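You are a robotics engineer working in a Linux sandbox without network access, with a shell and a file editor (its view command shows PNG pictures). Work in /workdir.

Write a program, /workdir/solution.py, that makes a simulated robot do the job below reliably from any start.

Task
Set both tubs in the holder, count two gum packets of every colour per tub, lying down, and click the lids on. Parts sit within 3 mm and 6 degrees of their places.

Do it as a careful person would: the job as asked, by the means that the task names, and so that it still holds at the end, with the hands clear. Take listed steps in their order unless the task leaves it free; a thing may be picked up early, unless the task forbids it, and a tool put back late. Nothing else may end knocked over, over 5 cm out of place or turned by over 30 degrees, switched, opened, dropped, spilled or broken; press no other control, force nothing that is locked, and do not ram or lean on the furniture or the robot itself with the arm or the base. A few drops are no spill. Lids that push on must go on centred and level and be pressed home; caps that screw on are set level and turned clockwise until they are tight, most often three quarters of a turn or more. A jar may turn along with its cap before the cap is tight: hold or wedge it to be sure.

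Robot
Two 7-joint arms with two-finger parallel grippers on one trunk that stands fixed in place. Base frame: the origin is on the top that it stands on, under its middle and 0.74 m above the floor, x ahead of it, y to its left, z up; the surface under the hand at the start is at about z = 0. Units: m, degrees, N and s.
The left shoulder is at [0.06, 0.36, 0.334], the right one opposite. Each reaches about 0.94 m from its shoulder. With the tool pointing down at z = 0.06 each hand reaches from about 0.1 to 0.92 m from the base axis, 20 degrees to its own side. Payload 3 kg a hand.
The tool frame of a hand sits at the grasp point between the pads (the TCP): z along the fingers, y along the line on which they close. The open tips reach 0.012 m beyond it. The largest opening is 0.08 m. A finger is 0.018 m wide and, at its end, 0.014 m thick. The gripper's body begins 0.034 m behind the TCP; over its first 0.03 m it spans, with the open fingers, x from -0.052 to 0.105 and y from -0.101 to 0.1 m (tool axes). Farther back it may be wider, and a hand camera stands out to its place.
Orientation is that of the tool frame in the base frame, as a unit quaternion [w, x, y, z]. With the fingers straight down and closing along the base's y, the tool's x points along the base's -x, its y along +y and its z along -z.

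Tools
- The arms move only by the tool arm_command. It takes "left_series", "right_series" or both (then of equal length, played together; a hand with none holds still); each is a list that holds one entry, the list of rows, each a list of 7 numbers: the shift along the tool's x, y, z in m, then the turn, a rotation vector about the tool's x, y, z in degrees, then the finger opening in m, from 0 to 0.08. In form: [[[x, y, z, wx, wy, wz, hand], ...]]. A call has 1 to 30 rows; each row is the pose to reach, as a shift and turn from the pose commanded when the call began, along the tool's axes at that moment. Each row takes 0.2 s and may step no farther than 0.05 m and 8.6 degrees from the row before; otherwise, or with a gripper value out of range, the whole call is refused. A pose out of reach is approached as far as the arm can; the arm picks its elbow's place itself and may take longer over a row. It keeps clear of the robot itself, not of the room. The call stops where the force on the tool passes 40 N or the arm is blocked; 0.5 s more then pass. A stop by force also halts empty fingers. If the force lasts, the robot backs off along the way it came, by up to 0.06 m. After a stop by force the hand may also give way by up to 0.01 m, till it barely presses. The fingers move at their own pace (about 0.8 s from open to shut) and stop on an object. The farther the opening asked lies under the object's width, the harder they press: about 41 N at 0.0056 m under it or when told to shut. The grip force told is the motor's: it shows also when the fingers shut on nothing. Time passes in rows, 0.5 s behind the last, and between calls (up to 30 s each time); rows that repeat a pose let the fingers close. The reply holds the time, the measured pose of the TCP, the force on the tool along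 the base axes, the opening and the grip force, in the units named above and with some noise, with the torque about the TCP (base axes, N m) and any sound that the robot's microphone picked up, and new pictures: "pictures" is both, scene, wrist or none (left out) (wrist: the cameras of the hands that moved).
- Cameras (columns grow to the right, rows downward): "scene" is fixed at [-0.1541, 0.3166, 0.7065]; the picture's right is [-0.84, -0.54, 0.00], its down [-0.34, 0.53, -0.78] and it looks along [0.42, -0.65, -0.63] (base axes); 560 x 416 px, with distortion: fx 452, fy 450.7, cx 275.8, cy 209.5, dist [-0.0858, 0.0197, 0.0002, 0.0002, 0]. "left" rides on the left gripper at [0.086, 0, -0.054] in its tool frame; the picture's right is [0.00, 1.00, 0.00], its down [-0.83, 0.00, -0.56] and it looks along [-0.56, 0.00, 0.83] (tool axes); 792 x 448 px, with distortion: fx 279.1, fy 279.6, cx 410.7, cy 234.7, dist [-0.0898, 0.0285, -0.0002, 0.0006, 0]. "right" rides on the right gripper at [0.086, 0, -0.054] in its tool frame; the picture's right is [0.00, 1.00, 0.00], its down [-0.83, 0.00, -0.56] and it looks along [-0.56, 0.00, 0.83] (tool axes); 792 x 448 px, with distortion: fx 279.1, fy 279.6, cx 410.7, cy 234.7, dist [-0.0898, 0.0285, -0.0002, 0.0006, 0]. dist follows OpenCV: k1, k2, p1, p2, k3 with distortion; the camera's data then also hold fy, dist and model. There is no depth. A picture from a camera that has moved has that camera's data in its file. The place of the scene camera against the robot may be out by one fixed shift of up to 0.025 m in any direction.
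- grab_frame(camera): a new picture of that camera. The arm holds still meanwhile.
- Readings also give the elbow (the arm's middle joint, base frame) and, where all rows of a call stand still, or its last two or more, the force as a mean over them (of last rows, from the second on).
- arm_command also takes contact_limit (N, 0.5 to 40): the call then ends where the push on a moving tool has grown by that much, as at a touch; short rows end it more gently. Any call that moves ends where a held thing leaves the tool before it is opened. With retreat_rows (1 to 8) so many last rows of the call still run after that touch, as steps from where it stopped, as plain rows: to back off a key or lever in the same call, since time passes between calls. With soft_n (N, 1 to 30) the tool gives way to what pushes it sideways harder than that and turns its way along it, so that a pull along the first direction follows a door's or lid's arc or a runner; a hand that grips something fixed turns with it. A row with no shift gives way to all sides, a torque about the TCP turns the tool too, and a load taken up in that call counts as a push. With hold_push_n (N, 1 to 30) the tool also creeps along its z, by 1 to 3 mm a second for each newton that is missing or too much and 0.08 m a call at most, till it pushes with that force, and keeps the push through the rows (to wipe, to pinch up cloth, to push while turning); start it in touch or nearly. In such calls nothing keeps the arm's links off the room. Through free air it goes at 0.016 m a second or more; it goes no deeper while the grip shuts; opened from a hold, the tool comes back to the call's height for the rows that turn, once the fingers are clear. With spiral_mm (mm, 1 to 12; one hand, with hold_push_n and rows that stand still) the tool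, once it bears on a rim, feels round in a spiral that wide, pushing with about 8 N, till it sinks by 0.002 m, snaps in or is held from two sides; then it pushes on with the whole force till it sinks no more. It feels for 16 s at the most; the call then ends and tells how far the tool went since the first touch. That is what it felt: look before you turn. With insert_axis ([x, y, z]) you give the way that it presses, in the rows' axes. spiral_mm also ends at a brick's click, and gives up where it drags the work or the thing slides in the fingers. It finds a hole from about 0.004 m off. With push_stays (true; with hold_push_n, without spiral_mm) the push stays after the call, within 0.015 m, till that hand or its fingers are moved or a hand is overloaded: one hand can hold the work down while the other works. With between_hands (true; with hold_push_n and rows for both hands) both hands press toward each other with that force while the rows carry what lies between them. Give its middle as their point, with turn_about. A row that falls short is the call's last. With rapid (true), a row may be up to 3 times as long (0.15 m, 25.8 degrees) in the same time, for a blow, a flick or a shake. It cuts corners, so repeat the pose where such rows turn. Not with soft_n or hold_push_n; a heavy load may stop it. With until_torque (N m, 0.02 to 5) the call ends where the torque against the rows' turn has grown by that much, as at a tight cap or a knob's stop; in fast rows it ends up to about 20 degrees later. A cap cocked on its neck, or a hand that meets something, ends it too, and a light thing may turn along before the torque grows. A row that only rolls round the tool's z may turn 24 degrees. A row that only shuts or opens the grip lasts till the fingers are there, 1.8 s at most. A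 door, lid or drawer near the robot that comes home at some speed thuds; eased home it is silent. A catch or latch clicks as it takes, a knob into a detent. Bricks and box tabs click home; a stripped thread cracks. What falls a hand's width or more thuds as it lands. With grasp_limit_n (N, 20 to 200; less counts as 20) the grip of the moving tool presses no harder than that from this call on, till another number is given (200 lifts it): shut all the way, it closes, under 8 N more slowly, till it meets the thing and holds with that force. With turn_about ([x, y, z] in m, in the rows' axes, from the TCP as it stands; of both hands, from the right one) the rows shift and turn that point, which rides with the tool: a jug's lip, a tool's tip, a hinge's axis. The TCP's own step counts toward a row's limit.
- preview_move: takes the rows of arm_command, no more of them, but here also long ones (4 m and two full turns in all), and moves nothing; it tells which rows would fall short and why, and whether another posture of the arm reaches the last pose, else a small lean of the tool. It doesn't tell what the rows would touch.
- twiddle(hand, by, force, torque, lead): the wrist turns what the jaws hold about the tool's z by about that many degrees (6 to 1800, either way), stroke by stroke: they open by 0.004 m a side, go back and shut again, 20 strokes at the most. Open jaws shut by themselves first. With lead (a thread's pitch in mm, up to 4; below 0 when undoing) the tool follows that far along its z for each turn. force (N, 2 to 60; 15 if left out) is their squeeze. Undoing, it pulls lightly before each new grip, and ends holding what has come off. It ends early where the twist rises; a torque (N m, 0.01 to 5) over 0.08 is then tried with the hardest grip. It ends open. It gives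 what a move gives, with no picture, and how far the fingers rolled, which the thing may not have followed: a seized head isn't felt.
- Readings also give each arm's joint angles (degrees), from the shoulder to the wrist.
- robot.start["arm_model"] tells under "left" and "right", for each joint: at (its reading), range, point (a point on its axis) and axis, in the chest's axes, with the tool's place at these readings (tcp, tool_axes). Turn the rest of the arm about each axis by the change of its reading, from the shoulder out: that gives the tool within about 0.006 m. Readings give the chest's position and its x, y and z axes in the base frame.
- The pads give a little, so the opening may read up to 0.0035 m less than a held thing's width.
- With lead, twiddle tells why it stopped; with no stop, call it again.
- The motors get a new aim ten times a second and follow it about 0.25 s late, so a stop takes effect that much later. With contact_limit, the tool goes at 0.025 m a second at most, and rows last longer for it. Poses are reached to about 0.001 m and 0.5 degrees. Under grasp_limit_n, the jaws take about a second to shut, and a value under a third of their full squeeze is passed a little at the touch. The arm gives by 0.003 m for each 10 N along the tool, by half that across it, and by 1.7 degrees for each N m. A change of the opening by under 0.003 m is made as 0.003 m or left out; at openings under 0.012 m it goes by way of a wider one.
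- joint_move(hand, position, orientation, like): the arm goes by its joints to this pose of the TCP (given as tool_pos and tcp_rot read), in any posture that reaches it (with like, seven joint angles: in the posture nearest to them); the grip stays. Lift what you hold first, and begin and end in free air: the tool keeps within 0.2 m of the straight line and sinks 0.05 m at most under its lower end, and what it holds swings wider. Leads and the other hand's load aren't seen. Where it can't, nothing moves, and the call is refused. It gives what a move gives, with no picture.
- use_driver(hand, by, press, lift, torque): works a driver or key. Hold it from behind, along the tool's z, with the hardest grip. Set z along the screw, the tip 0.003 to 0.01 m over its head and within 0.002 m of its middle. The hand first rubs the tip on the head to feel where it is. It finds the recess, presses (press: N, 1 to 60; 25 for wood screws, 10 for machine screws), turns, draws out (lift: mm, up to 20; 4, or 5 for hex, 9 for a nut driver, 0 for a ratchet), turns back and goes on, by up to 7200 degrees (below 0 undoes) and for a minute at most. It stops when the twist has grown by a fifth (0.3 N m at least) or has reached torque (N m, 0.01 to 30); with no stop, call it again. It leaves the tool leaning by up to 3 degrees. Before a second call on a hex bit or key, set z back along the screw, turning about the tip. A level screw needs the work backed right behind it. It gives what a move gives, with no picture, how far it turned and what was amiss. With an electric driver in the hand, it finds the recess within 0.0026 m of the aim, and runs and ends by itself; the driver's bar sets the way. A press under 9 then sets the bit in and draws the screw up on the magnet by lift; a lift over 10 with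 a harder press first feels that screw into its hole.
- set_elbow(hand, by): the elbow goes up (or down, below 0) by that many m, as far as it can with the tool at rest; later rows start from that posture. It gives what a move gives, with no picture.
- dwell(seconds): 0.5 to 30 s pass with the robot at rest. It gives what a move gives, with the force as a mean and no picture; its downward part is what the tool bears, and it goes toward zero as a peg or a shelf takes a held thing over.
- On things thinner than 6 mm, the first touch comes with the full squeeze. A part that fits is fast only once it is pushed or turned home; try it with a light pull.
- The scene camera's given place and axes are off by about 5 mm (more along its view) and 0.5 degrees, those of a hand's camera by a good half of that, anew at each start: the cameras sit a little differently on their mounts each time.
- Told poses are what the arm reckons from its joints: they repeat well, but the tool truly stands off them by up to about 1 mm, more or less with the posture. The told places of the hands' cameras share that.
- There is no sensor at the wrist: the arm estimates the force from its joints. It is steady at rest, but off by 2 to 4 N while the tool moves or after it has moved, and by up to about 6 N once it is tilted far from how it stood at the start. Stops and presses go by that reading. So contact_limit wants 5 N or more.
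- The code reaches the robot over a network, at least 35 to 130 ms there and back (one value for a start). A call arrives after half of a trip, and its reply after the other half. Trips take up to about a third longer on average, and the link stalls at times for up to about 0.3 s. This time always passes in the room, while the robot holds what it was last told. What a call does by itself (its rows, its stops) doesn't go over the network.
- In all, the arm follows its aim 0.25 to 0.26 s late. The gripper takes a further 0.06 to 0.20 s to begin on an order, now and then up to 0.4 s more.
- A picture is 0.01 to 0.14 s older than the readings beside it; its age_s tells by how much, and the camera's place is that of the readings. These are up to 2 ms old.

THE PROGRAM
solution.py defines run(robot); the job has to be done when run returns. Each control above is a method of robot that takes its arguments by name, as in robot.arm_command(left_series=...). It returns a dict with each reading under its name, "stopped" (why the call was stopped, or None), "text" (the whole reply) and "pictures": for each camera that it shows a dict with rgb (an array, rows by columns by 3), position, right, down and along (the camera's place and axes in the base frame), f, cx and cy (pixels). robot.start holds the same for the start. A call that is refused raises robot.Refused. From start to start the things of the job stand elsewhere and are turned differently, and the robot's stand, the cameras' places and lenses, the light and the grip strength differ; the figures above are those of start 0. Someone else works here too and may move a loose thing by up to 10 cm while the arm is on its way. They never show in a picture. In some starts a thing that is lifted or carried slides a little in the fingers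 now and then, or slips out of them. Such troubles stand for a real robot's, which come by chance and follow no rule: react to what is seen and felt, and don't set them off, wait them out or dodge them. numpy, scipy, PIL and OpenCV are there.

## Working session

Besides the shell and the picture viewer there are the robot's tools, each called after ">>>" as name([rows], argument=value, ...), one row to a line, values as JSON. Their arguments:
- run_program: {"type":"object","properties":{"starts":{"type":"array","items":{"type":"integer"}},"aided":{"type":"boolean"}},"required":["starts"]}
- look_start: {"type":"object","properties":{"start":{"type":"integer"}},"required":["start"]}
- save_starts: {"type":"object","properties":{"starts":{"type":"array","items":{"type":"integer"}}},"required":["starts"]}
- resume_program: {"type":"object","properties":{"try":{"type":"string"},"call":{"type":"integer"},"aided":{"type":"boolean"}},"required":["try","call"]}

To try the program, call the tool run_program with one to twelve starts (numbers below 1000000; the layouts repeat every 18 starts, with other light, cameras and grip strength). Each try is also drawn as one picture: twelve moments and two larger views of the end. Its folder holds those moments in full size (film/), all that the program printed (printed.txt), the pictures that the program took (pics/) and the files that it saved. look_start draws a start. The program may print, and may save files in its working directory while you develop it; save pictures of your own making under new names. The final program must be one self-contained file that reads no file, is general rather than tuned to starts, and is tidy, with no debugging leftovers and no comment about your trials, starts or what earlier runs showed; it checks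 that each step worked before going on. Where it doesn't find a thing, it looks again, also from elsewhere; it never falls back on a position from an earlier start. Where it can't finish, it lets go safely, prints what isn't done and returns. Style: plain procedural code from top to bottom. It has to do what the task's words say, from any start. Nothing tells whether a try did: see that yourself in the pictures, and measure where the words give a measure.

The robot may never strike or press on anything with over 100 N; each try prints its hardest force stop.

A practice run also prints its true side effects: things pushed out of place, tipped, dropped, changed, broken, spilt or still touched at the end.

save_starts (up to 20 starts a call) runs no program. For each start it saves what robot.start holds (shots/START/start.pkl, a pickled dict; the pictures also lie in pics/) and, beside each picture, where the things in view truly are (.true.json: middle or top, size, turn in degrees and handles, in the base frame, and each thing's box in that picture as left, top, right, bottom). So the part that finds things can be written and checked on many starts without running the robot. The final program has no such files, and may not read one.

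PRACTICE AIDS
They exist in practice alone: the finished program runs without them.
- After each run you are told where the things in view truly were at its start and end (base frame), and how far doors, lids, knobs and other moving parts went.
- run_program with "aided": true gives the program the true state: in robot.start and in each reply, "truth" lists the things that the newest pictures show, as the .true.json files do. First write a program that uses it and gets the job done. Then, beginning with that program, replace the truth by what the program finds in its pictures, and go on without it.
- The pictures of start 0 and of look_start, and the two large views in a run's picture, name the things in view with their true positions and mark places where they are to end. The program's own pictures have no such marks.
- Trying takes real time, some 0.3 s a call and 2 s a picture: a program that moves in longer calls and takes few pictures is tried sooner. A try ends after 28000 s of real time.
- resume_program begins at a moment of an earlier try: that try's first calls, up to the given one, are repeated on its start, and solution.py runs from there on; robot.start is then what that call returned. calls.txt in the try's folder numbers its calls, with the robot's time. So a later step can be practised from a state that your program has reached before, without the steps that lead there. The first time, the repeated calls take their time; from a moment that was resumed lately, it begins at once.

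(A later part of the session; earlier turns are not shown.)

```bash
cd /workdir && cat dev/job.py
```

```text
# ---------------------------------------------------------------- moving

class Setback(Exception):
    """A step did not work as planned."""


def note(reply):
    for hand, arm in ARMS.items():
        w, *vector = reply[hand + "_tcp_rot"]
        arm["tool"] = moved(*reply[hand + "_tool_pos"])
        arm["tool"][:3, :3] = Rotation.from_quat([*vector, w]).as_matrix()
        arm.update(joints=np.array(reply[hand + "_joint angles"], float), opening=reply[hand + "_opening"], force=reply[hand + "_ft_force"])
        arm.setdefault("aim", arm["tool"])
    LINK["reply"] = reply


def width_fits(hand, width):
    return max(0.6 * width, width - 0.004) < ARMS[hand]["opening"] + 0.001 < width + 0.005


def check_load(hand):
    arm = ARMS[hand]
    if arm["load"] and ("held thing left" in str(LINK["reply"]["stopped"]) or not width_fits(hand, arm["load"]["width"])):
        thing, arm["load"] = arm["load"]["thing"], None
        thing.update(pose=None, near=arm["tool"])
        raise Setback(f"the {thing['kind']} is not in the {hand} hand")


def glide(hand, *stops, opening=None, step=0.03, rest=0, **options):
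    """Moves the tool in straight lines through the stops; tells whether it got to the last."""
    arm = ARMS[hand]
    arm["order"] = arm["order"] if opening is None else opening
    poses = []
    for start, end in zip((arm["aim"],) + stops, stops or (arm["aim"],)):
        change = difference(start, end)
        poses += between(start, end, int(max(norm(change[:3]) / 1000 / step, norm(change[3:]) / 6)) + 1)
    poses += poses[-1:] * rest
    for first in range(0, len(poses), 30):
        batch = poses[first:first + 30]
        rows = [[*(difference(arm["aim"], pose) / (1000, 1000, 1000, 1, 1, 1)).tolist(), arm["order"]] for pose in batch]
        note(LINK["robot"].arm_command(**{hand + "_series": [rows]}, **options))
        short = (LINK["reply"]["stopped"] or "out of reach" in LINK["reply"]["text"] or "hold_push_n" in options
                 or apart(arm["tool"], batch[-1]) > 0.004)
        arm["aim"] = arm["tool"] if short else batch[-1]
        if "blocked" in str(LINK["reply"]["stopped"]):
            arm["barred"].append(arm["joints"])
        check_load(hand)
        if short:
            return False
    return True


def go(hand, *stops, **options):
    if not glide(hand, *stops, **options):
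        raise Setback(f"the {hand} hand was held up")


def hop(hand, joints):
    """One move by the joints; tells whether the robot took it. A posture that it refuses is tried with the elbow swung."""
    arm, tool = ARMS[hand], link_frames(hand, joints)[-1][0]
    *vector, w = Rotation.from_matrix(tool[:3, :3]).as_quat().tolist()
    swung = postures(hand, tool, joints[6] + np.arange(-40, 41, 8))
    swung = sorted((other for other in swung if 5 < abs(other - joints).max() < 60
                    and arm_room(hand, other, obstacles(), ARMS[OTHER[hand]]["joints"])[0] > 0.005), key=lambda other: norm(other - joints))
    for like in [joints] + swung[:4]:
        try:
            note(LINK["robot"].joint_move(hand=hand, position=tool[:3, 3].tolist(), orientation=[w, *vector], like=like.tolist()))
        except LINK["robot"].Refused:
            continue
        arm["aim"] = arm["tool"] if LINK["reply"]["stopped"] else tool
        check_load(hand)
        if LINK["reply"]["stopped"]:
            raise Setback(f"the {hand} arm was held up")
        return True
    arm["refused"].append(np.array([arm["joints"], joints]))
    return False


def travel(hand, joints):
    """Brings the arm to this posture, with the other one out of the way."""
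    arm = ARMS[hand]
    if norm(difference(arm["tool"], link_frames(hand, joints)[-1][0])) < 6 and abs(arm["joints"] - joints).max() < 25:
        return
    if joints is not PARKED:
        travel(OTHER[hand], PARKED)
    for _ in range(3):
        route = plan_route(hand, joints)
        if route is None:
            break
        if all(hop(hand, via) for via in route):
            return
    arm["barred"].append(joints)
    raise Setback(f"the {hand} arm has no clear way")


def rise(hand, height=HOVER):
    """Lifts the hand straight up; near an arm's foot it also backs away from it."""
    tool = ARMS[hand]["aim"]
    if tool[2, 3] < height - 0.005:
        ways = [[ready, moved(z=height - hover[2, 3]) @ hover] for _, (hover, ready, _) in approaches(tool)]
        ways = [way[1:] if height - tool[2, 3] < READY else way for way in ways]
        glide(hand, *max(ways, key=lambda way: min(tool_room(way[-1:], ARMS[hand]["opening"], MAST_BOXES)[0], 0.01)))


def lower(hand, tool, limit=7):
    """Goes down slowly till the load touches; gives how far above this pose that is."""
    for _ in range(2):
        glide(hand, moved(z=-0.004) @ tool, step=0.003, contact_limit=limit)
        height = ARMS[hand]["tool"][2, 3] - tool[2, 3]
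        if height < 0.003:
            break
    return height


def feel_down(hand, above, below, shifts):
    """Goes down; where something is in the way, it tries again at the next of the shifts. Gives the one that was free, or None."""
    for shift in shifts:
        go(hand, shift @ above, rest=1)
        if glide(hand, shift @ below, step=0.005, rest=1, contact_limit=8):
            return shift
        above = moved(z=ARMS[hand]["tool"][2, 3] + 0.006 - below[2, 3]) @ below
        go(hand, shift @ above)
    return None


def feel_round(hand, force, width):
    """Presses the load down, feeling in a spiral for the place where it sinks."""
    glide(hand, rest=2, hold_push_n=force, spiral_mm=width, insert_axis=(-ARMS[hand]["aim"][2, :3]).tolist())


def clicked():
    return "snap" in str(LINK["reply"].get("heard"))


def let_go(hand, opening):
    ARMS[hand]["load"] = None
    glide(hand, opening=opening, rest=1)


# ---------------------------------------------------------------- looking

def snap(hand, opening=None):
    glide(hand, opening=opening, rest=1, pictures="wrist")
    arm = ARMS[hand]
    arm["aim"] = arm["tool"]
    return make_view(hand, LINK["reply"]["pictures"][hand], arm["tool"], arm["opening"])


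def look(hand, opening=None):
    return bare(snap(hand, opening))


def survey(x, pitch):
    """Pictures of the whole table from high up."""
    views = []
    for hand, y in (("left", 0.68), ("left", 0.42), ("left", 0.14), ("right", -0.12), ("right", -0.4), ("right", -0.68)):
        joints, cost = best_posture(hand, [down(0.44, 0, pitch, x=x, y=y)], obstacles())
        if np.isfinite(cost):
            travel(hand, joints)
            views.append(snap(hand, 0.08))
    for hand in HANDS:
        if hand not in MOUNT:
            calibrate(hand, views)
    return [bare(view) for view in views]


def around(pose, reach=0.15):
    x, y = pose[:2, 3]
    return max(x - reach, -0.15), min(x + reach, 0.85), max(y - reach, -1.1), min(y + reach, 1.1)


def is_other(thing, pose):
    """Whether a thing that shows at this pose is another one of the kind, which is known already."""
    gap = 0.015 if thing["kind"] in PACKETS else 0.04
    return any(colour_of(other) == colour_of(thing) and apart(other["pose"], pose) < gap for other in all_but(thing))


def masked(views, things):
    """The views without these things and without what lies beyond the table."""
    return [without(view, [solid(thing) for thing in things] + TABLE["beyond"], 1) for view in views]


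def large_things(*ignored):
    return [thing for thing in all_but(*ignored) if thing["kind"] not in PACKETS]


def refit(thing, views, freedom=ON_TABLE, near=False):
    """Brings the thing's pose up to date from these views; tells whether they show it. near: it has just been seen there."""
    model, packet = MODELS[thing["kind"]], thing["kind"] in PACKETS
    plain = not packet and lies_flat(thing) and not tipped(thing["pose"])
    views = masked(views, large_things(thing)) if plain else views
    needed = model["close"] * (0.6 if near else 1)
    pose, support = fit_outline(views, thing["pose"], model["outlines"][:1 if tipped(thing["pose"]) else 2], freedom, (10, 5, 2))
    if support < 0.7 and not near and plain:
        for found in find(views, thing["kind"], around(thing["pose"])):
            other, better = fit_outline(views, found["pose"], model["outlines"], reaches=(4, 2))
            if better > support + 0.1 and not is_other(thing, other):
                pose, support = turned_like(other, thing["pose"]), better
    if support >= needed:
        place(thing, pose)
    return support >= needed


def views_from(looks):
    for hand, joints in looks:
        try:
            travel(hand, joints)
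        except Setback:
            continue
        yield snap(hand, 0.08)


def close_views(spot, count=3):
    """Views of a spot from near by, from one side after another."""
    return (bare(view) for view in views_from(plan_looks(spot)[:count]))


def confirm(thing):
    return any(refit(thing, [view]) for view in close_views(thing["pose"], 2))


def tune(hand, holder):
    """Settles the camera's mount, and where the holder stands as this arm reckons."""
    looks = sorted(plan_looks(holder["pose"], [hand])[:5], key=lambda look: look[1][6])
    views = list(views_from(looks))
    if len(views) > 1:
        seen = calibrate_finely(hand, views, holder["pose"], [solid(thing) for thing in large_things(holder)])
        if not holder.get("tuned"):
            holder.update(pose=seen, tuned=True)
        ARMS[hand]["offset"] = seen @ inv(holder["pose"])


def read_rack(rack, least=1):
    """Finds the rack's exact pose and the colours of the packets in it, from at least so many views."""
    THINGS[:] = [thing for thing in THINGS if thing.get("on") is not rack]
    views = []
    for view in close_views(rack["pose"]):
        if refit(rack, [view]):
            views.append(view)
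            colours = [colour_at(views, rack["pose"] @ slot) for slot in SLOTS]
            if all(colours) and len(views) >= least:
                break
    if views:
        THINGS.extend({"kind": colour, "pose": rack["pose"] @ slot, "on": rack} for colour, slot in zip(colours, SLOTS) if colour)
    return bool(views)


def wall_at(x):
    return moved(x + 0.3, 0, 0.5), np.array([0.3, 2, 1])


def lay_out(views):
    """Notes the room and the large things as the views show them; gives the tubs that came next in likeness."""
    THINGS[:] = find(views, "card", WORK_AREA)[:2]
    wall = max([solid(card)[:, 0].max() for card in THINGS], default=WORK_AREA[1])
    measure_table(views, wall)
    for kind, count in (("rack", 2), ("holder", 1), ("lid", 2), ("tub", 2)):
        found = find(masked(views, THINGS), kind, TABLE["area"])
        THINGS.extend(found[:count])
    FIXED[:] = clutter(masked(views, THINGS)) + [wall_at(wall)]
    return found[count:]


def find_everything():
    views = []
    for x, pitch in SURVEYS:
        views += survey(x, pitch)
        spare_tubs = lay_out(views)
        for tub in things_of("tub"):
            while not confirm(tub):
                if not spare_tubs:
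                    THINGS[:] = all_but(tub)
                    break
                tub.update(spare_tubs.pop(0))
        if len(things_of("rack", "holder", "lid", "tub")) == 7 and confirm(*things_of("holder")):
            holder, = things_of("holder")
            holder["pose"] = turned_like(holder["pose"], frame("z", 90))
            for hand in sorted(HANDS, key=hand_change):
                tune(hand, holder)
            if all(read_rack(rack) for rack in things_of("rack")):
                if any(len(things_of(colour)) != 4 for colour in ROW):
                    for rack in things_of("rack"):
                        read_rack(rack, 3)
                return
    raise Setback("not all the parts are to be seen")


def colour_of(packet):
    return packet["kind"].split()[-1]


def places_to_look(thing):
    """Where a thing was last, and then where else something like it shows from high up."""
    yield thing["near"]
    for way in SURVEYS:
        yield from lumps(masked(survey(*way), all_but(thing)), MODELS[thing["kind"]], around(thing["near"], 0.35))[:2]


def make_out(thing, spot):
    """Looks at a spot from several sides; gives the thing as it shows there, or None."""
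    views, area, kind = list(close_views(spot, 5)), around(spot, 0.2), thing["kind"].split()[-1]
    if len(views) < 2:
        return None
    alone = masked(views, all_but(thing))
    bedded = masked(views, [other for other in all_but(thing) if other["kind"] not in BEDS.get(kind, ())])
    if kind == "rack":
        found = find(alone, kind, area)
    else:
        found = [fit_any_way(bedded, lie, middle) for middle in lumps(alone if kind == "tub" else bedded, MODELS[kind], area)
                 for lie in ((kind, "flat " + kind) if kind in ROW else (kind,))]
    return max((guess for guess in found if guess and not is_other(thing, guess["pose"])), key=lambda guess: guess["sure"], default=None)


def find_again(thing):
    """Looks for a thing that is not where it was. A packet that left the hand near a tub and is nowhere outside lies in that tub."""
    near, packet = thing["near"], thing["kind"] in PACKETS
    thing["on"] = None
    for spot in places_to_look(thing):
        found = make_out(thing, spot)
        if found and apart(found["pose"], spot) > 0.06:
            found = make_out(thing, found["pose"])
        if found:
            thing.update(found, failed=[])
            if thing["kind"] != "rack" or read_rack(thing):
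                return
            thing["pose"] = None
    THINGS[:] = [other for other in THINGS if other is not thing]
    tubs = [tub for tub in things_of("tub") if packet and "goal" in tub and near[2, 3] > 0.03 and apart(tub["pose"], near) < 0.1]
    if not tubs:
        raise Setback(f"a {thing['kind']} is lost")
    min(tubs, key=lambda tub: apart(tub["pose"], near))["packets"].append(colour_of(thing))
    print(f"A {thing['kind']} packet slipped over a tub and shows nowhere outside; it is counted as lying in that tub.")


# ---------------------------------------------------------------- taking and moving things

def lose(thing):
    THINGS[:] = [other for other in THINGS if other.get("on") is not thing]
    thing.update(pose=None, near=thing["pose"])
    raise Setback(f"a {thing['kind']} is not where it was")


def sight(thing, views, near):
    """Checks the thing's pose from the hand that is to take it."""
    before, rack = thing["pose"], thing.get("on")
    rack_seen = rack and (near or refit(rack, views))
    if not refit(thing, views, SIDEWAYS if rack else ON_TABLE, near):
        if rack and not rack_seen:
            lose(rack)
        if not rack or colour_at(views, thing["pose"]) != thing["kind"] and apart(before, thing["pose"]) < 0.012:
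            lose(thing)
    change = difference(before, thing["pose"])
    if norm(change[:3]) > 12 or norm(change[3:]) > 12:
        thing["failed"] = []
        raise Setback(f"a {thing['kind']} has been moved")


def come_down(way):
    """Brings the fingers to just above the planned grip, and gives that grip's pose as the camera has it."""
< truncated lines 362-383 >
...it=8)
    if glide(hand, moved(z=-0.008) @ tool, step=0.002, contact_limit=6) or ARMS[hand]["tool"][2, 3] > tool[2, 3] + 0.005:
        raise Setback("the fingertips did not touch as planned")
    glide(hand, moved(z=lift) @ ARMS[hand]["aim"])


def take(way):
    thing, hand, grip = way["thing"], way["hand"], way["grip"]
    tool = come_down(way)
    if grip["sink"]:
        touch_down(hand, moved(z=-grip["sink"]) @ tool, 0.001)
    else:
        go(hand, moved(z=0.022) @ tool, tool, step=0.006, rest=1, contact_limit=8)
    shut(hand, thing, grip)
    ARMS[hand]["load"] = {"thing": thing, "hold": grip["hold"], "width": grip["width"]}
    thing.update(pose=None, on=None, failed=[])
    go(hand, moved(z=0.012) @ tool, step=0.006)
    rise(hand, max(HOVER, tool[2, 3] + 0.05))


def bring_over(hand, goal):
    """Carries the load to above the goal; gives the pose that it is to take there, as this arm reckons."""
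    arm, load = ARMS[hand], ARMS[hand]["load"]
    for _ in range(4):
        way, barred = plan_put(hand, load["thing"], load["hold"], goal), len(arm["barred"])
        if not np.isfinite(way["cost"]):
            break
        try:
            travel(hand, way["joints"])
        except Setback:
            if len(arm["barred"]) > barred and arm["load"]:
                continue
            raise
        return arm["offset"] @ goal["pose"] @ frame("z", way["turn"])
    raise Setback(f"the {load['thing']['kind']} can't be brought to its place")


def set_down(hand, pose, opening):
    """Puts the load on the bare table, and sees how it has come to lie."""
    thing, hold = ARMS[hand]["load"]["thing"], ARMS[hand]["load"]["hold"]
    tool = bring_over(hand, on_table(pose, opening)) @ inv(hold)
    go(hand, moved(z=0.04) @ tool)
    lower(hand, tool, 6)
    let_go(hand, opening)
    thing.update(pose=None, near=pose)
    rise(hand)
    find_again(thing)


def shift(way):
    """Moves a thing to another place on the table."""
    thing, hand, grip = way["thing"], way["hand"], way["grip"]
    if not slides(thing):
        take(way)
        set_down(hand, way["to"], grip["opening"])
        return
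    tool = come_down(way)
    touch_down(hand, tool, 0.001 if grip["width"] else -0.0025)
    start, end, level = thing["pose"], way["to"] @ grip["tool"], ARMS[hand]["aim"]
    if grip["width"]:
        shut(hand, thing, grip)
    glide(hand, moved(z=level[2, 3] - end[2, 3]) @ end, step=0.004 if grip["width"] else 0.002, rest=1, contact_limit=20)
    glide(hand, opening=grip["opening"])
    place(thing, ARMS[hand]["tool"] @ inv(tool) @ start)
    settle(thing)
    rise(hand)
    refit(thing, [look(hand)])
    thing["slid"] = thing.get("slid", np.eye(4)) @ inv(start) @ thing["pose"]
    if apart(thing["pose"], way["to"]) < 0.01:
        thing["failed"] = []


def unload():
    """Sets whatever the hands hold on a free place of the table."""
    for hand, arm in ARMS.items():
        if arm["load"]:
            thing, hold, opening = arm["load"]["thing"], arm["load"]["hold"], min(arm["load"]["width"] + 0.02, 0.08)
            spot = resting_place(hand, thing, hold, opening, resting_poses(thing, LIES.get(thing["kind"], [frame()]), arm["tool"]))
            if spot is None:
                raise Setback(f"there is no place for the {thing['kind']}")
            set_down(hand, spot, opening)


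def fetch(kinds, goals):
    """Takes a thing of the first of these kinds that can be brought to one of the goals, first moving it if it is hard to get at."""
    for kind in dict.fromkeys(kinds):
        for _ in range(5):
            things = [thing for thing in things_of(kind) if "goal" not in thing]
            way = plan_delivery(things, goals, EASY)
            easing = None if way else next(filter(None, (plan_easing(thing, goals) for thing in things)), None)
            if not easing:
                break
            shift(easing)
        way = way or plan_delivery([thing for thing in things_of(kind) if "goal" not in thing], goals, HARD)
        if way:
            take(way)
            return way["hand"], way["thing"], way["goal"]
    for thing in THINGS:
        thing["failed"] = []
    raise Setback(f"no {kinds[0]} can be reached")


def keep_trying(step, *details):
    """Does a step. After a setback the hands come clear and get free, what has strayed is found, and the step starts anew."""
    for attempt in range(7):
        try:
            for hand in HANDS if attempt else ():
                rise(hand, HOVER + 0.01)
            unload()
            for thing in [thing for thing in THINGS if thing["pose"] is None]:
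                find_again(thing)
            step(*details)
            return True
        except Setback as setback:
            print("Setback:", setback)
    return False


# ---------------------------------------------------------------- the steps of the job

def seat_tub():
    holder, = things_of("holder")
    filled = [tub["goal"]["pocket"] for tub in things_of("tub") if "goal" in tub]
    goals = [{"pose": holder["pose"] @ POCKETS[k], "pocket": k, "touches": [holder], "opening": 0.08, "hover": 0.15} for k in (0, 1) if k not in filled]
    hand, tub, goal = fetch(["tub"], goals)
    tool = bring_over(hand, goal) @ inv(ARMS[hand]["load"]["hold"])
    look(hand)
    lift = 0.045
    for along, across in POCKET_TRIES:
        target = moved(*goal["pose"][:3, :2] @ (along, across) / 1000) @ tool
        go(hand, moved(z=lift) @ target, rest=2)
        height = lower(hand, target)
        if not 0.004 < height < 0.016:
            break
        lift = height + 0.008
        go(hand, moved(z=0.008) @ ARMS[hand]["aim"])
    if height > 0.004:
        raise Setback("the tub does not go into its pocket")
    let_go(hand, 0.08)
    tub.update(pose=goal["pose"], goal=goal, packets=[], row=0)
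    rise(hand, 0.16)
    look(hand)


def missing(tub):
    """The colours that the tub still lacks, in the order in which they go in."""
    colours = list(FILLING)
    for colour in tub["packets"]:
        if colour in colours:
            colours.remove(colour)
    return colours


def pass_rim(hand, above, below, shifts):
    shift = feel_down(hand, above, below, shifts)
    if shift is None:
        raise Setback("the packet does not go into the tub")
    return shift


def join_row(hand, tub, tool):
    """Lowers a packet into the tub on its long edge, and with it pushes those that are there along to make the row."""
    def aside(along=0.0, across=0.0, up=0.0):
        """A shift in mm. The hand leans as it goes along, which keeps the fingers off the rim."""
        return middle @ frame("y", -SWING * along, np.array([along, across, up]) / 1000) @ inv(middle)

    arm, middle = ARMS[hand], ARMS[hand]["offset"] @ tub["pose"] @ moved(z=PACKET_LIFT)
    tool = aside(up=10 * norm(tool[:2, 2])) @ tool
    guess, *strokes = STROKES[tub["row"]]
    entry = clear_entry(look(hand), arm["offset"] @ tub["pose"], guess) if tub["row"] else guess
    past_rim = pass_rim(hand, aside(entry, 0, 64) @ tool, aside(entry, 0, 42) @ tool, [aside(0, mm) for mm in (0, 2.5, -2.5, 5, -5)])
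    glide(hand, past_rim @ aside(entry, 0, 20) @ tool, step=0.005, rest=1, contact_limit=8)
    tool = moved(*(arm["aim"] - arm["tool"])[:2, 3]) @ past_rim @ tool
    entries = [aside(mm) for mm in entry + np.array([0, 1.5, -1.5, 3, -3, 5, -5, 8, -8]) if abs(mm) < 9]
    if feel_down(hand, moved(z=max(arm["aim"][2, 3] - tool[2, 3], 0.018)) @ tool, tool, entries) is not None:
        for stroke in strokes:
            glide(hand, aside(stroke) @ tool, step=0.003, contact_limit=12)
        side = np.clip(difference(middle, arm["aim"] @ inv(tool) @ middle)[0], -5.3, 5.3)
        # The fingertips open above the row; the first packet has nothing to lean on and is let go lower.
        glide(hand, aside(side) @ tool, aside(side, 0, 2 if tub["row"] else -2.5) @ tool, step=0.003, rest=1, contact_limit=12)
        tub["row"] += 1


def lay_on_top(hand, tub, tool):
    """Lowers a packet that is held flat onto those that are in the tub."""
    shifts = [moved(*tub["pose"][:3, 1] * mm / 1000) for mm in (0, 3, -3, 6, -6, 9, -9)]
    past_rim = pass_rim(hand, moved(z=0.064) @ tool, moved(z=0.042) @ tool, shifts)
    glide(hand, past_rim @ moved(z=0.025) @ tool, step=0.003, rest=1, contact_limit=8)


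def add_packet(tub):
    """Brings the tub the next packet that it lacks. Those that have fallen flat go in last."""
    if not missing(tub):
        return
    goal = {"pose": tub["pose"] @ frame("z", 90, (0, 0, PACKET_LIFT)), "touches": things_of("holder", "tub"), "opening": 0.012, "hover": 0.125}
    hand, packet, goal = fetch(missing(tub) + ["flat " + colour for colour in missing(tub)], [goal])
    arm, load = ARMS[hand], ARMS[hand]["load"]
    tool = bring_over(hand, goal) @ inv(load["hold"])
    (lay_on_top if packet["kind"] in FLAT else join_row)(hand, tub, tool)
    let_go(hand, load["width"] + 0.004)
    THINGS[:] = [thing for thing in THINGS if thing is not packet]
    tub["packets"].append(colour_of(packet))
    go(hand, moved(z=0.012) @ arm["aim"], moved(z=0.125 - tool[2, 3]) @ tool, step=0.02)
    look(hand, 0.028)


def measure_hold(hand):
    """Sees by its label how far the lid has slid and tipped between the pads; gives its pose in the hand."""
    view, hold = look(hand), ARMS[hand]["load"]["hold"]
    guesses = [view["tool"] @ hold @ nudge((x, 0, z, 0, tilt, 0)) for x in (0, 4, -4) for z in (0, -5) for tilt in (0, 7, -7)]
    pose, support = max((fit_outline([view], guess, [LABEL], (8, 0, 4, 0, 3, 0), (16, 8, 4, 2)) for guess in guesses), key=lambda fit: fit[1])
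    x, _, z, _, tilt, _ = difference(view["tool"] @ hold, pose)
    return hold @ nudge((x, 0, min(z + 1, 0), 0, tilt, 0)) if support > 0.6 else hold


def press_home(hand):
    """Presses down in small steps till there is a click or the push is firm; tells whether it clicked."""
    for _ in range(8):
        if clicked() or ARMS[hand]["force"][2] > 18:
            break
        glide(hand, moved(z=-0.0015) @ ARMS[hand]["aim"], rest=2)
    return clicked()


def press_lid(hand, seat):
    """Presses on the middle of a lid with the shut fingertips; tells whether it is home."""
    tips = moved(*seat[:3, 3] + (0, 0, 0.0275) - ARMS[hand]["aim"][:3, 3]) @ ARMS[hand]["aim"]
    go(hand, moved(z=0.02) @ tips, opening=0, rest=5)
    glide(hand, moved(z=-0.004) @ tips, step=0.002, contact_limit=5)
    return press_home(hand) or ARMS[hand]["tool"][2, 3] < tips[2, 3] + 0.002


def put_lid(goals):
    """Sets a lid on a tub and pushes it in as far as the hand that holds it can; also tells whether it clicked."""
    hand, lid, goal = fetch(["lid"], goals)
    seat = bring_over(hand, goal)
    tool = seat @ inv(measure_hold(hand))
    for along in (0, 0.003, -0.003):
        target = moved(*seat[:3, 0] * along) @ tool
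        go(hand, moved(z=0.018) @ target, rest=2)
        glide(hand, moved(z=-0.002) @ target, step=0.002, contact_limit=6)
        home = clicked() or ARMS[hand]["tool"][2, 3] < tool[2, 3] + 0.004 and press_home(hand)
        if not home and ARMS[hand]["tool"][2, 3] > tool[2, 3] + 0.002:
            feel_round(hand, 16, 4)
            home = clicked()
        if home or ARMS[hand]["tool"][2, 3] < tool[2, 3] + 0.002:
            let_go(hand, 0.08)
            lid["pose"] = goal["pose"]
            go(hand, moved(z=0.04) @ tool)
            return hand, lid, goal, home
        go(hand, moved(z=0.014) @ ARMS[hand]["aim"])
    raise Setback("the lid does not go on")


def reach_resting_lid(goals):
    """Brings a hand over a lid that lies in its seat already, if there is one."""
    for lid, goal in ((lid, goal) for lid in things_of("lid") for goal in goals if "goal" not in lid):
        change = difference(goal["pose"], turned_like(lid["pose"], goal["pose"]))
        way = norm(change[:3]) < 5 and norm(change[3:]) < 5 and plan_pick(lid, plain_grips("lid"), HARD, lambda hand, grip: 0)
        if way:
            travel(way["hand"], way["joints"])
            return way["hand"], lid, goal, False
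    return None


def close_tub():
    tubs = [tub for tub in things_of("tub") if not missing(tub) and not tub.get("closed")]
    goals = [{"pose": tub["pose"] @ LID_ON_TUB, "tub": tub, "touches": things_of("holder", "tub"), "opening": 0.08, "hover": 0.135} for tub in tubs]
    covered = [goal for goal in goals for lid in things_of("lid") if apart(lid["pose"], goal["pose"]) < 0.02]
    hand, lid, goal, home = reach_resting_lid(goals) or put_lid(covered or goals)
    home = press_lid(hand, ARMS[hand]["offset"] @ goal["pose"]) or home
    rise(hand, 0.15)
    look(hand, 0.08)
    if not home:
        lose(lid)
    lid.update(pose=goal["pose"], goal=goal)
    goal["tub"]["closed"] = True


def tidy_rack(rack):
    """Slides a rack back that had to be moved far."""
    for _ in range(4):
        home = rack["pose"] @ inv(rack.get("slid", np.eye(4)))
        change = difference(home, rack["pose"])
        if norm(change[:3]) < 40 and norm(change[3:]) < 24:
            return
        way = next(filter(None, (plan_shift(rack, pose) for pose in between(rack["pose"], home, 4)[:0:-1])), None)
        if way:
            shift(way)
    raise Setback("a rack can't be slid back")


def do_job():
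    """Gives what could not be done."""
    for hand, arm in ARMS.items():
        x, _, z = arm["aim"][:3, 3]
        raised = moved(z=max(0.42 - z, 0)) @ arm["aim"]
        glide(hand, raised, moved(x=min(0.48 - x, 0)) @ raised)
    FIXED[:] = [wall_at(0.6), (moved(0.6, 0, 0.14), np.array([0.35, 2, 0.14]))]
    if not keep_trying(find_everything):
        return ["the parts were not all found; nothing is packed"]
    if not (keep_trying(seat_tub) and keep_trying(seat_tub)):
        return ["a tub is not in the holder; nothing is packed"]
    for tub in things_of("tub"):
        while missing(tub) and keep_trying(add_packet, tub):
            pass
    undone = [f"a {colour} packet is missing from a tub" for tub in things_of("tub") for colour in missing(tub)]
    undone += ["a lid is not on" for tub in things_of("tub") if missing(tub) or not keep_trying(close_tub)]
    return undone + ["a rack is out of place" for rack in things_of("rack") if not keep_trying(tidy_rack, rack)]


def come_clear(hand):
    """Opens the hand and lifts it. What it still holds is first lowered on to whatever is under it."""
    arm = ARMS[hand]
    if arm["load"]:
        THINGS[:], arm["load"] = all_but(), None
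        glide(hand, moved(z=0.012 - arm["aim"][2, 3]) @ arm["aim"], step=0.005, contact_limit=6)
    let_go(hand, 0.08)
    rise(hand)


def run(robot):
    LINK["robot"] = robot
    note(robot.start)
    undone = do_job()
    keep_trying(unload)
    for hand in HANDS:
        come_clear(hand)
    for hand in HANDS:
        keep_trying(travel, hand, PARKED)
    print("Not done: " + "; ".join(undone) if undone else "Both tubs are filled and closed.")
```

```bash
cd /workdir && sed -n 358,388p dev/job.py && cat dev/debug.py && cat dev/head.py
```

```text
def come_down(way):
    """Brings the fingers to just above the planned grip, and gives that grip's pose as the camera has it."""
    thing, hand, grip = way["thing"], way["hand"], way["grip"]
    thing.setdefault("failed", []).append(way["name"])
    travel(hand, way["joints"])
    sight(thing, [look(hand, grip["opening"])], near=False)
    go(hand, moved(z=READY) @ thing["pose"] @ grip["tool"])
    sight(thing, [look(hand)], near=True)
    tool = thing["pose"] @ grip["tool"]
    if tool_room([tool], grip["opening"], obstacles(thing))[0] < 0:
        raise Setback(f"there is no room at the {thing['kind']}")
    return tool


def shut(hand, thing, grip):
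    glide(hand, opening=0)
    if not width_fits(hand, grip["width"]):
        glide(hand, opening=grip["opening"])
        lose(thing)


def touch_down(hand, tool, lift):
    """Lowers the hand till the fingertips touch, as they are to at this pose; then lifts it by so much."""
    go(hand, moved(z=0.012) @ tool, step=0.006, rest=1, contact_limit=8)
    if glide(hand, moved(z=-0.008) @ tool, step=0.002, contact_limit=6) or ARMS[hand]["tool"][2, 3] > tool[2, 3] + 0.005:
        raise Setback("the fingertips did not touch as planned")
    glide(hand, moved(z=lift) @ ARMS[hand]["aim"])




# ================================================================ development only
import pickle, time, sys, os, traceback
_LOG = open("log.txt", "w"); _REC = open("rec.pkl", "wb"); _VIEWS = open("views.pkl", "wb")
_D = {"calls": 0, "pics": 0, "truth": None, "t0": time.time(), "setbacks": []}
np.set_printoptions(precision=4, suppress=True, linewidth=200)
def log(*a): print(*a, file=_LOG, flush=True)
def _p(T):
    if T is None: return "None"
    return "(%.4f %.4f %.4f y%.1f)" % (*T[:3, 3], np.degrees(np.arctan2(T[1, 0], T[0, 0])) % 180)
def _true(kind, T):
    key = "packet" if kind in PACKETS else kind
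    c = [t for t in _D["truth"] or [] if key in t["name"].split()[-1]]
    if not c or T is None: return ""
    mid = apply(T, (0, 0, MODELS[kind]["size"][2] / 2))
    t = min(c, key=lambda t: norm(mid - t["centre"]))
    return "err[%.1f %.1f %.1f mm %.1f deg tilt %s]" % (*((mid - t["centre"]) * 1000), (np.degrees(np.arctan2(T[1, 0], T[0, 0])) - t["yaw"] + 90) % 180 - 90, t.get("tilt"))
class _Proxy:
    def __init__(s, r): s.r = r; s.Refused = r.Refused; s.start = r.start; s.keep("start", {}, r.start)
    def keep(s, name, kw, r):
        r = dict(r); pics = r.get("pictures") or {}
        r["pictures"] = {k: {**p, "rgb": cv2.imencode(".png", p["rgb"])[1]} for k, p in pics.items()}
        pickle.dump((name, kw, r), _REC); _REC.flush()
        if pics and r.get("truth"): _D["truth"] = r["truth"]
    def __getattr__(s, name):
        def call(**kw):
            f = sys._getframe(1); who = []
            while f and len(who) < 2:
                if f.f_code.co_name not in ("glide", "go", "call", "wrapped", "look", "<genexpr>", "<listcomp>"): who.append(f.f_code.co_name)
                f = f.f_back
            _D["calls"] += 1
            try: r = getattr(s.r, name)(**kw)
            except s.Refused as e:
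                log(_D["calls"], name, "REFUSED", *((kw["hand"], np.round(kw["position"], 3), np.round(kw["like"]).tolist()) if name == "joint_move" else (e,))); pickle.dump((name, kw, str(e)), _REC); raise
            s.keep(name, kw, r)
            h = kw.get("hand") or ("left" if "left_series" in kw else "right")
            extra = {k[:40]: str(v)[:90] for k, v in r.items() if k not in ("text", "t", "pictures", "truth", "stopped", "chest position", "chest axes", "head pan, tilt") and not k.startswith(("left_", "right_", "stopped", "left joints allow", "right joints allow"))}
            off = "" if name != "joint_move" else "like-off %.0f" % abs(np.array(kw["like"]) - r[h + "_joint angles"]).max()
            log(_D["calls"], "t%.0f" % r["t"], "<".join(who), name[:5], h[0], r[h + "_tool_pos"], "F", r[h + "_ft_force"], "op", r[h + "_opening"],
                np.round(r[h + "_joint angles"]).astype(int).tolist(), off, ("STOP " + r["stopped"][:110]) if r["stopped"] else "", extra or "")
            return r
        return call
def _wrap(name, after=None, before=None):
    f = globals()[name]
    def wrapped(*a, **k):
        t = time.process_time(); b = before and before(*a, **k); r = f(*a, **k)
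        if after: after(r, time.process_time() - t, b, *a, **k)
        return r
    globals()[name] = wrapped
def _snap(v, dt, b, hand, *a):
    _D["pics"] += 1; v["id"] = _D["calls"]
    load = ARMS[hand]["load"]; f = sys._getframe(2); who = []
    while f and len(who) < 5: who.append(f.f_code.co_name); f = f.f_back
    pickle.dump({"id": v["id"], "hand": hand, "tool": v["tool"], "opening": v["opening"], "who": who, "mount": dict(MOUNT), "table": dict(TABLE_TONE), "fixed": list(FIXED),
                 "things": [{"kind": t["kind"], "pose": t["pose"], "on": bool(t.get("on")), "packets": list(t.get("packets", []))} for t in THINGS],
                 "load": load and {"kind": load["thing"]["kind"], "hold": load["hold"]}}, _VIEWS); _VIEWS.flush()
    if "close_tub" in who[:4] and "find_again" not in who and _D["truth"]: log("     lids", [(t["name"][-3:], t["centre"], t["yaw"], t.get("tilt")) for t in _D["truth"] if t["name"][-3:] in ("lid", "tub") and norm(np.array(t["centre"][:2]) - v["tool"][:2, 3]) < 0.05])
    if "add_packet" in who[:3] and not load and "find_again" not in who and "come_down" not in who and _D["truth"]:
        for tub in things_of("tub"):
            I = inv(tub["pose"]); P = [(apply(I, t["centre"]) * 1000, t) for t in _D["truth"] if "packet" in t["name"]]
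            log("     in tub", sorted((round(p[0]), round(p[1]), round(p[2]), round((t["yaw"] - np.degrees(np.arctan2(I[0, 1], I[0, 0]))) % 180 - 90), t.get("tilt")) for p, t in P if abs(p[0]) < 40 and abs(p[1]) < 30 and p[2] < 70))
    if load and _D["truth"]: log("     hold", _true(load["thing"]["kind"], v["tool"] @ load["hold"]))
_wrap("snap", _snap)
_wrap("fit_outline", lambda r, *a, **k: _D.__setitem__("sup", _D.get("sup", []) + [round(r[1], 2)]))
def _refit(r, dt, b, thing, views, *a, **k):
    log("     refit", thing["kind"], r, _D["sup"], _p(thing["pose"]), "moved %.1f" % (1000 * apart(b, thing["pose"])), _true(thing["kind"], thing["pose"]), "%.1fs" % dt)
_wrap("refit", _refit, lambda thing, *a, **k: (_D.__setitem__("sup", []), thing["pose"])[1])
def _way(w): return w and (w["thing"]["kind"], _p(w["thing"]["pose"]), w["name"], round(w["cost"], 1), _p(w.get("to")))
_wrap("come_down", None, lambda w: log("== come_down", _way(w)))
_wrap("make_out", lambda r, dt, *a: log("== made out", r and (r["kind"], _p(r["pose"]), "up", r["pose"][2, :3].round(2), round(r["sure"], 2), _true(r["kind"], r["pose"])), "%.0fs" % dt))
_wrap("plan_easing", lambda r, dt, *a: log("== easing", _way(r), "%.0fs" % dt))
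_wrap("plan_route", lambda r, dt, *a: (dt > 1.5 or r is None) and log("     route", r and len(r), "%.1fs" % dt, ARMS[a[1]]["joints"], a[2]))
_wrap("tune", lambda r, dt, b, hand, holder: log("== tune", hand, b, "->", difference(np.eye(4), MOUNT[hand]), _p(ARMS[hand]["offset"] @ holder["pose"]), "%.1fs" % dt), lambda hand, holder: difference(np.eye(4), MOUNT[hand]))
_wrap("find_everything", lambda *a: [log("  ", t["kind"], _p(t["pose"]), round(t.get("sure", 0), 2)) for t in THINGS])
for _n in ("seat_tub", "add_packet", "close_tub", "find_again", "set_down", "tidy_rack"):
    _wrap(_n, None, lambda *a, n=_n: log("=====", n, *[x for x in a if isinstance(x, str)]))
_wrap("clear_entry", lambda r, dt, b, v, p, g: log("     entry %.1f -> %.1f" % (g, r)))
_wrap("measure_hold", lambda r, dt, b, hand: log("     lid hold", difference(ARMS[hand]["load"]["hold"], r), _D["sup"], _true("lid", ARMS[hand]["tool"] @ r)), lambda hand: _D.__setitem__("sup", []))
_print = print
def print(*a, **k):
    if k: return _print(*a, **k)
    _print("!!!!!", *a, file=_LOG, flush=True)
    if a[0] == "Setback:":
        _D["setbacks"].append("%d %s" % (_D["calls"], a[1]))
        if len(_D["setbacks"]) > MAX_SETBACKS: raise KeyboardInterrupt
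    else: _print(*a)
MAX_SETBACKS = 14
_run = run
def run(robot):
    try: _run(_Proxy(robot))
    except BaseException:
        log(traceback.format_exc()); _print(traceback.format_exc()[-300:])
    _print("calls", _D["calls"], "pics", _D["pics"], "real %.0fs cpu %.0fs" % (time.time() - _D["t0"], time.process_time()), "setbacks", len(_D["setbacks"]), _D["setbacks"][:4])
import heapq

import cv2
import numpy as np
from numpy.linalg import inv, norm
from scipy.ndimage import gaussian_filter
from scipy.optimize import least_squares
from scipy.spatial.transform import Rotation
```

```bash
cd /workdir && cat dev/geo.py
```

```text
# ---------------------------------------------------------------- poses and shapes

def frame(axis="z", degrees=0.0, shift=(0, 0, 0)):
    angle = np.radians(np.asarray(degrees, float))
    pose = np.zeros(angle.shape + (4, 4)) + np.eye(4)
    i, j = {"x": (1, 2), "y": (2, 0), "z": (0, 1)}[axis]
    pose[..., i, i] = pose[..., j, j] = np.cos(angle)
    pose[..., j, i] = np.sin(angle)
    pose[..., i, j] = -np.sin(angle)
    pose[..., :3, 3] = shift
    return pose


def moved(x=0.0, y=0.0, z=0.0):
    return frame(shift=(x, y, z))


def down(z, turn=0.0, pitch=0.0, roll=0.0, x=0.0, y=0.0):
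    """A tool pose with the fingers pointing down, or leaning from there by pitch and roll."""
    return frame("z", turn, (x, y, z)) @ frame("y", 180 + pitch) @ frame("x", roll)


def apply(pose, points):
    return np.asarray(points) @ pose[:3, :3].T + pose[:3, 3]


def nudge(change):
    """A change of pose, given as a shift in mm and a rotation vector in degrees."""
    pose = moved(*np.asarray(change[:3]) / 1000)
    pose[:3, :3] = cv2.Rodrigues(np.radians(np.asarray(change[3:], float)))[0]
    return pose


def difference(start, end):
    """The nudge that leads from one pose to the other."""
    change = inv(start) @ end
    return np.r_[change[:3, 3] * 1000, Rotation.from_matrix(change[:3, :3]).as_rotvec(degrees=True)]


def between(start, end, count):
    return [start @ nudge(difference(start, end) * k / count) for k in range(1, count + 1)]


def apart(a, b):
    return float(np.linalg.norm((a - b)[:2, 3]))


def levelled(pose, z=0.0):
    return frame("z", np.degrees(np.arctan2(pose[1, 0], pose[0, 0])), (*pose[:2, 3], z))


def tipped(pose):
    return pose[2, 2] < 0.7


def turned_like(pose, other):
    """All the things look the same after half a turn: the one of the two poses that is nearer to the other."""
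    return pose if pose[:3, 0] @ other[:3, 0] >= 0 else pose @ frame("z", 180)


def block(length, width, low, high, corner=0.0):
    turn = np.radians((0, 30, 60, 90) if corner else (0,))
    arc = np.c_[length / 2 - corner + corner * np.cos(turn), width / 2 - corner + corner * np.sin(turn)]
    return np.array([(x * i, y * j, z) for x, y in arc for i in (1, -1) for j in (1, -1) for z in {low, high}])


def corners(box):
    pose, half = box
    return apply(pose, block(2 * half[0], 2 * half[1], -half[2], half[2]))


# ---------------------------------------------------------------- the robot's build

HANDS = ("right", "left")
OTHER = {"left": "right", "right": "left"}
ARM_FOOT = {"left": np.array([0.06, 0.36, 0.001]), "right": np.array([0.06, -0.36, 0.001])}
LINK_A = (0, 0, 0, 0.0825, -0.0825, 0, 0.088)
LINK_D = (0.333, 0, 0.316, 0, 0.384, 0, 0)
LINK_TWIST = (0, -90, 90, 90, -90, 90, 90)
WRIST_TO_TCP = 0.207
JOINT_SIGN = {"left": np.array([-1, 1, -1, -1, -1, -1, -1]), "right": np.array([1, 1, 1, -1, 1, -1, 1])}
JOINT_ZERO = {"left": np.array([0, 0, 0, 0, 0, 180, -45]), "right": np.array([0, 0, 0, 0, 0, 180, 45])}
JOINT_LOW = np.array([-164, -99, -164, 6, -164, -33, -209])
JOINT_HIGH = np.array([164, 99, 164, 174, 164, 179, 119])
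PARKED = np.array([-150.0, 4, 50, 130, 3, 47, -10])

# Balls that cover the robot: (link,) middle, radius. Those of the elbow and of the feet include the room that is needed round them.
ARM_BALLS = np.array([
    (1, 0, -0.06, 0, 0.065), (1, 0, -0.02, -0.07, 0.06), (1, 0, 0, -0.12, 0.06), (1, 0, 0, -0.16, 0.06),
    (2, 0, 0, 0.06, 0.065), (2, 0, -0.07, 0.03, 0.06), (2, 0, -0.15, 0, 0.06),
    (3, 0, 0, -0.08, 0.06), (3, 0.04, 0.03, -0.03, 0.06), (3, 0.0825, 0.055, 0, 0.06),
    (4, 0, 0, 0.055, 0.09), (4, -0.04, 0.04, 0.03, 0.06), (4, -0.0825, 0.09, 0, 0.06),
    (5, 0, 0, -0.23, 0.06), (5, 0, 0.04, -0.17, 0.05), (5, 0, 0.07, -0.11, 0.04), (5, 0, 0.08, -0.055, 0.045), (5, 0, 0.075, 0, 0.055),
    (6, 0, 0, 0, 0.055), (6, 0.045, 0, 0, 0.05), (6, 0.088, 0.035, 0, 0.05), (6, 0.088, -0.02, 0, 0.05), (7, 0, 0, 0.075, 0.047),
    (8, 0, -0.07, -0.09, 0.03), (8, 0, 0, -0.09, 0.03), (8, 0, 0.07, -0.09, 0.03), (8, 0.087, 0, -0.056, 0.02)])
UPPER_ARM, FOREARM = slice(0, 7), slice(15, None)
HAND_BALLS = np.array([(x, y, -0.046, 0.012) for x in (-0.011, 0.011) for y in np.linspace(-0.09, 0.09, 15)]
                      + [(0, y, z, 0.033) for z in (-0.075, -0.115) for y in np.linspace(-0.07, 0.07, 6)]
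                      + [(0.087, 0, -0.056, 0.022), (0.066, 0, -0.08, 0.016), (0.046, 0, -0.1, 0.016)])
FINGER_BALLS = np.array([(x, y, z, r) for x in (-0.003, 0.003) for y, z, r in ((0.007, 0.005, 0.007), (0.009, -0.008, 0.009), (0.013, -0.023, 0.012))])
FOOT_BALLS = np.array([(foot[0] + x, foot[1], z, r) for foot in ARM_FOOT.values() for x, z, r in (
    (0.002, 0.01, 0.104), (0.002, 0.04, 0.104), (0.002, 0.07, 0.097), (0.002, 0.1, 0.097), (0.002, 0.13, 0.079),
    (0, 0.16, 0.056), (0, 0.19, 0.056), (0, 0.22, 0.056), (-0.07, 0.05, 0.09))])
PALM = np.array([(0, y, -0.04) for y in np.linspace(-0.05, 0.05, 5)])
FOOT_TOPS = np.array([(*foot[:2], 0.15) for foot in ARM_FOOT.values()])
MAST_BOXES = [(moved(0, 0.003, 0.06), np.array([0.045, 0.045, 0.06])), (moved(-0.01, 0.003, 0.13), np.array([0.088, 0.028, 0.022])),
              (frame("y", -11.7, (-0.088, 0.01, 0.55)), np.array([0.025, 0.025, 0.45]))]
FOOT_BOXES = [(moved(foot[0] + x, foot[1], z), half) for foot in ARM_FOOT.values()
              for x, z, half in ((-0.04, 0.02, (0.113, 0.09, 0.02)), (0, 0.17, (0.06, 0.06, 0.17)))]
CAMERA = (0.086, 0, -0.054)
OPEN_PAD = np.array([(x, y, z) for x in (-9.45, 9.45) for y in (41, 48.93) for z in (-4.85, 9.1)]) / 1000
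FINGER_PROFILE = ((0, 0.0105), (0.011, 0.0105), (0.027, -0.036), (0.002, -0.036), (0, -0.006))


# ---------------------------------------------------------------- the things of the job
# A thing's frame lies under its middle, with x along its length.

ROW = ("green", "green", "orange", "orange", "purple", "purple", "white", "white")
FLAT = tuple("flat " + colour for colour in ROW)
PACKETS = ROW + FLAT
POCKETS = (moved(0.052, 0, 0.008), moved(-0.052, 0, 0.008))
HOLDER_TABS = np.array([0.134, 0.012, 0.02])
SLOTS = [frame("z", 90, (x, y, 0.0085)) for x in (-0.069, -0.023, 0.023, 0.069) for y in (-0.039, 0.039)]
PACKET_LIFT = 0.013
# The order in which the packets go in, and the strokes along the tub (mm) with which each pushes the others into the row.
FILLING = [ROW[k] for k in (0, 1, 2, 7, 6, 5, 3, 4)]
STROKES = ((3.5,), (-5.5, 8.3), (-5.5, 8.3), (-5.5, 8.3, -8.3), (5.5, -8.3), (5.5, -8.3), (5.5, -8.3, 5.3), (-5.5,))
SWING = 0.35
LID_ON_TUB = moved(z=0.0585)
CARD_FACE = np.array([(x, y, z) for x, z in ((-0.06, 0.001), (0.087, 0.266)) for y in (0.21, -0.21)])
CARD_FOOT = np.r_[CARD_FACE[:2], CARD_FACE[:2] + (0.196, 0, 0)]
PACKET = np.r_[block(0.04, 0.001, 0.001, 0.02), block(0.032, 0.005, 0.002, 0.019), block(0.025, 0.0076, 0.004, 0.017)]
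LABEL = (block(0.0585, 0.0387, 0.016, 0.016), (-2, 0, 0))
MOUTH = (block(0.073, 0.053, 0.066, 0.066, 0.003), (15, 15, 0))
CLUTTER_HEIGHT = 0.16
WORK_AREA = (-0.04, 0.72, -1.05, 1.15)
# The table stands in a corner. The arms keep this side of the wall on their left, hardly farther out than they are parked.
SIDE_WALL = (moved(0, 1.29, 0.5), np.array([2, 0.3, 1]))

# look, levels, quantile, window, band: how a thing shows on a chart of the table. outlines: its shapes, each with the
# step in colour from outside to inside. top: the outline that tells its top. least, close, loose: how well it has to fit.
MODELS = {
    "card": {"size": (0.12, 0.42, 0.266), "look": "card", "levels": (0.005,), "quantile": 0.3, "band": 0.04, "least": 0.48,
             "sides": 3, "yaws": np.arange(-12, 12.1, 2), "starts": [moved(y=y) for y in (0, 0.05, -0.05, 0.1, -0.1)],
             "reaches": (14, 8, 4, 2), "outlines": [(CARD_FACE, (-6, -6, 3))]},
    "rack": {"size": (0.188, 0.146, 0.014), "look": "wood", "levels": (0.01,), "quantile": 0.5, "band": 0.04, "least": 0.45, "close": 0.45,
             "outlines": [(np.r_[block(0.188, 0.146, 0, 0.008), block(0.188, 0.128, 0, 0.014)], (10, 10, 0))]},
    "holder": {"size": (0.212, 0.086, 0.02), "look": "wood", "levels": (0.012,), "quantile": 0.5, "band": 0.03, "least": 0.45, "close": 0.45,
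               "outlines": [(block(0.212, 0.086, 0, 0.02), (10, 10, 0))]},
    "lid": {"size": (0.078, 0.058, 0.016), "look": "red", "levels": (0.014,), "quantile": 0.5, "band": 0.009, "least": 0.48, "close": 0.5, "loose": 0.7,
            "outlines": [(block(0.078, 0.058, 0.0075, 0.015, 0.005), (2, 0, 0)), LABEL], "top": LABEL},
    "tub": {"size": (0.078, 0.058, 0.066), "look": "clear", "levels": (0.005, 0.06), "quantile": 0.35, "window": 0.25, "band": 0.025, "top": MOUTH,
            "least": 0.35, "close": 0.55, "loose": 0.55, "starts": [frame(), frame("z", 90)], "reaches": (14, 8, 4, 2),
            "outlines": [(block(0.078, 0.058, 0.002, 0.066, 0.004), (-30, 0, 0), 2.5)]},
    "floor": {"size": (0.03, 0.03), "look": "clear", "levels": (0,), "quantile": 0.5},
    "clutter": {"size": (0.03, 0.03), "look": "odd", "levels": (0.02,), "quantile": 0.3, "window": 0.4},
    **{lie + colour: {"size": size, "look": colour, "levels": levels, "quantile": 0.3, "band": 0.004,
                      "least": 0.35, "close": 0.28, "loose": 0.52, "outlines": [(shape, edge)]}
       for colour, edge in (("green", (-2, 0, 0)), ("orange", (0, 2, 0)), ("purple", (0, -2.5, 0)), ("white", (-4, -6, 0)))
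       for lie, size, levels, shape in (("", (0.046, 0.008, 0.021), (0.004, 0.017), PACKET),
                                        ("flat ", (0.046, 0.021, 0.008), (0.004,), PACKET[:, [0, 2, 1]] + (0, -0.0105, 0.004)))},
}
ON_TABLE = (30, 30, 0, 0, 0, 20)
ANY_WAY = (20, 20, 20, 15, 15, 15)
SIDEWAYS = (0, 1, 0, 0, 0, 1)
ATTITUDES = [frame("z", yaw) @ frame(axis, tilt) for axis, tilts in (("x", (0, 30, 60, 90)), ("y", (30, 60, 90)))
             for tilt in tilts for yaw in range(0, 360 if tilt % 90 else 180, 30)]
# The ways in which a thing is set down, each a turn farther from standing. A lid that is let go aslant falls the right way up.
LIES = {"tub": (frame(), frame("y", 90), frame("x", 90), frame("y", 180)), "lid": (frame(), frame("y", 70), frame("y", 180))}
SURVEYS = ((0.36, 22), (0.3, 35), (0.42, 10))
# Shifts (mm, along and across) at which a tub is tried in its pocket.
POCKET_TRIES = sorted(((along, across) for along in (0, 2.5, -2.5, 5, -5) for across in (0, 1.5, -1.5)), key=lambda mm: np.hypot(mm[0], 3 * mm[1]))
HOVER = 0.14
READY = 0.034
SLID = ("lid", "rack")
# What each kind of thing may come to lie on when it falls.
BEDS = {"lid": ("rack", "holder", "tub"), **dict.fromkeys(ROW + ("tub",), ("rack", "holder"))}
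EASY, HARD = 15, 25

# What the program has found out so far.
LINK = {}
ARMS = {hand: {"order": 0.08, "load": None, "refused": [], "barred": [], "offset": np.eye(4)} for hand in HANDS}
MOUNT = {}
UNBENT = {}
TABLE_TONE = {}
THINGS = []
FIXED = []
TABLE = {"area": WORK_AREA, "beyond": []}
```

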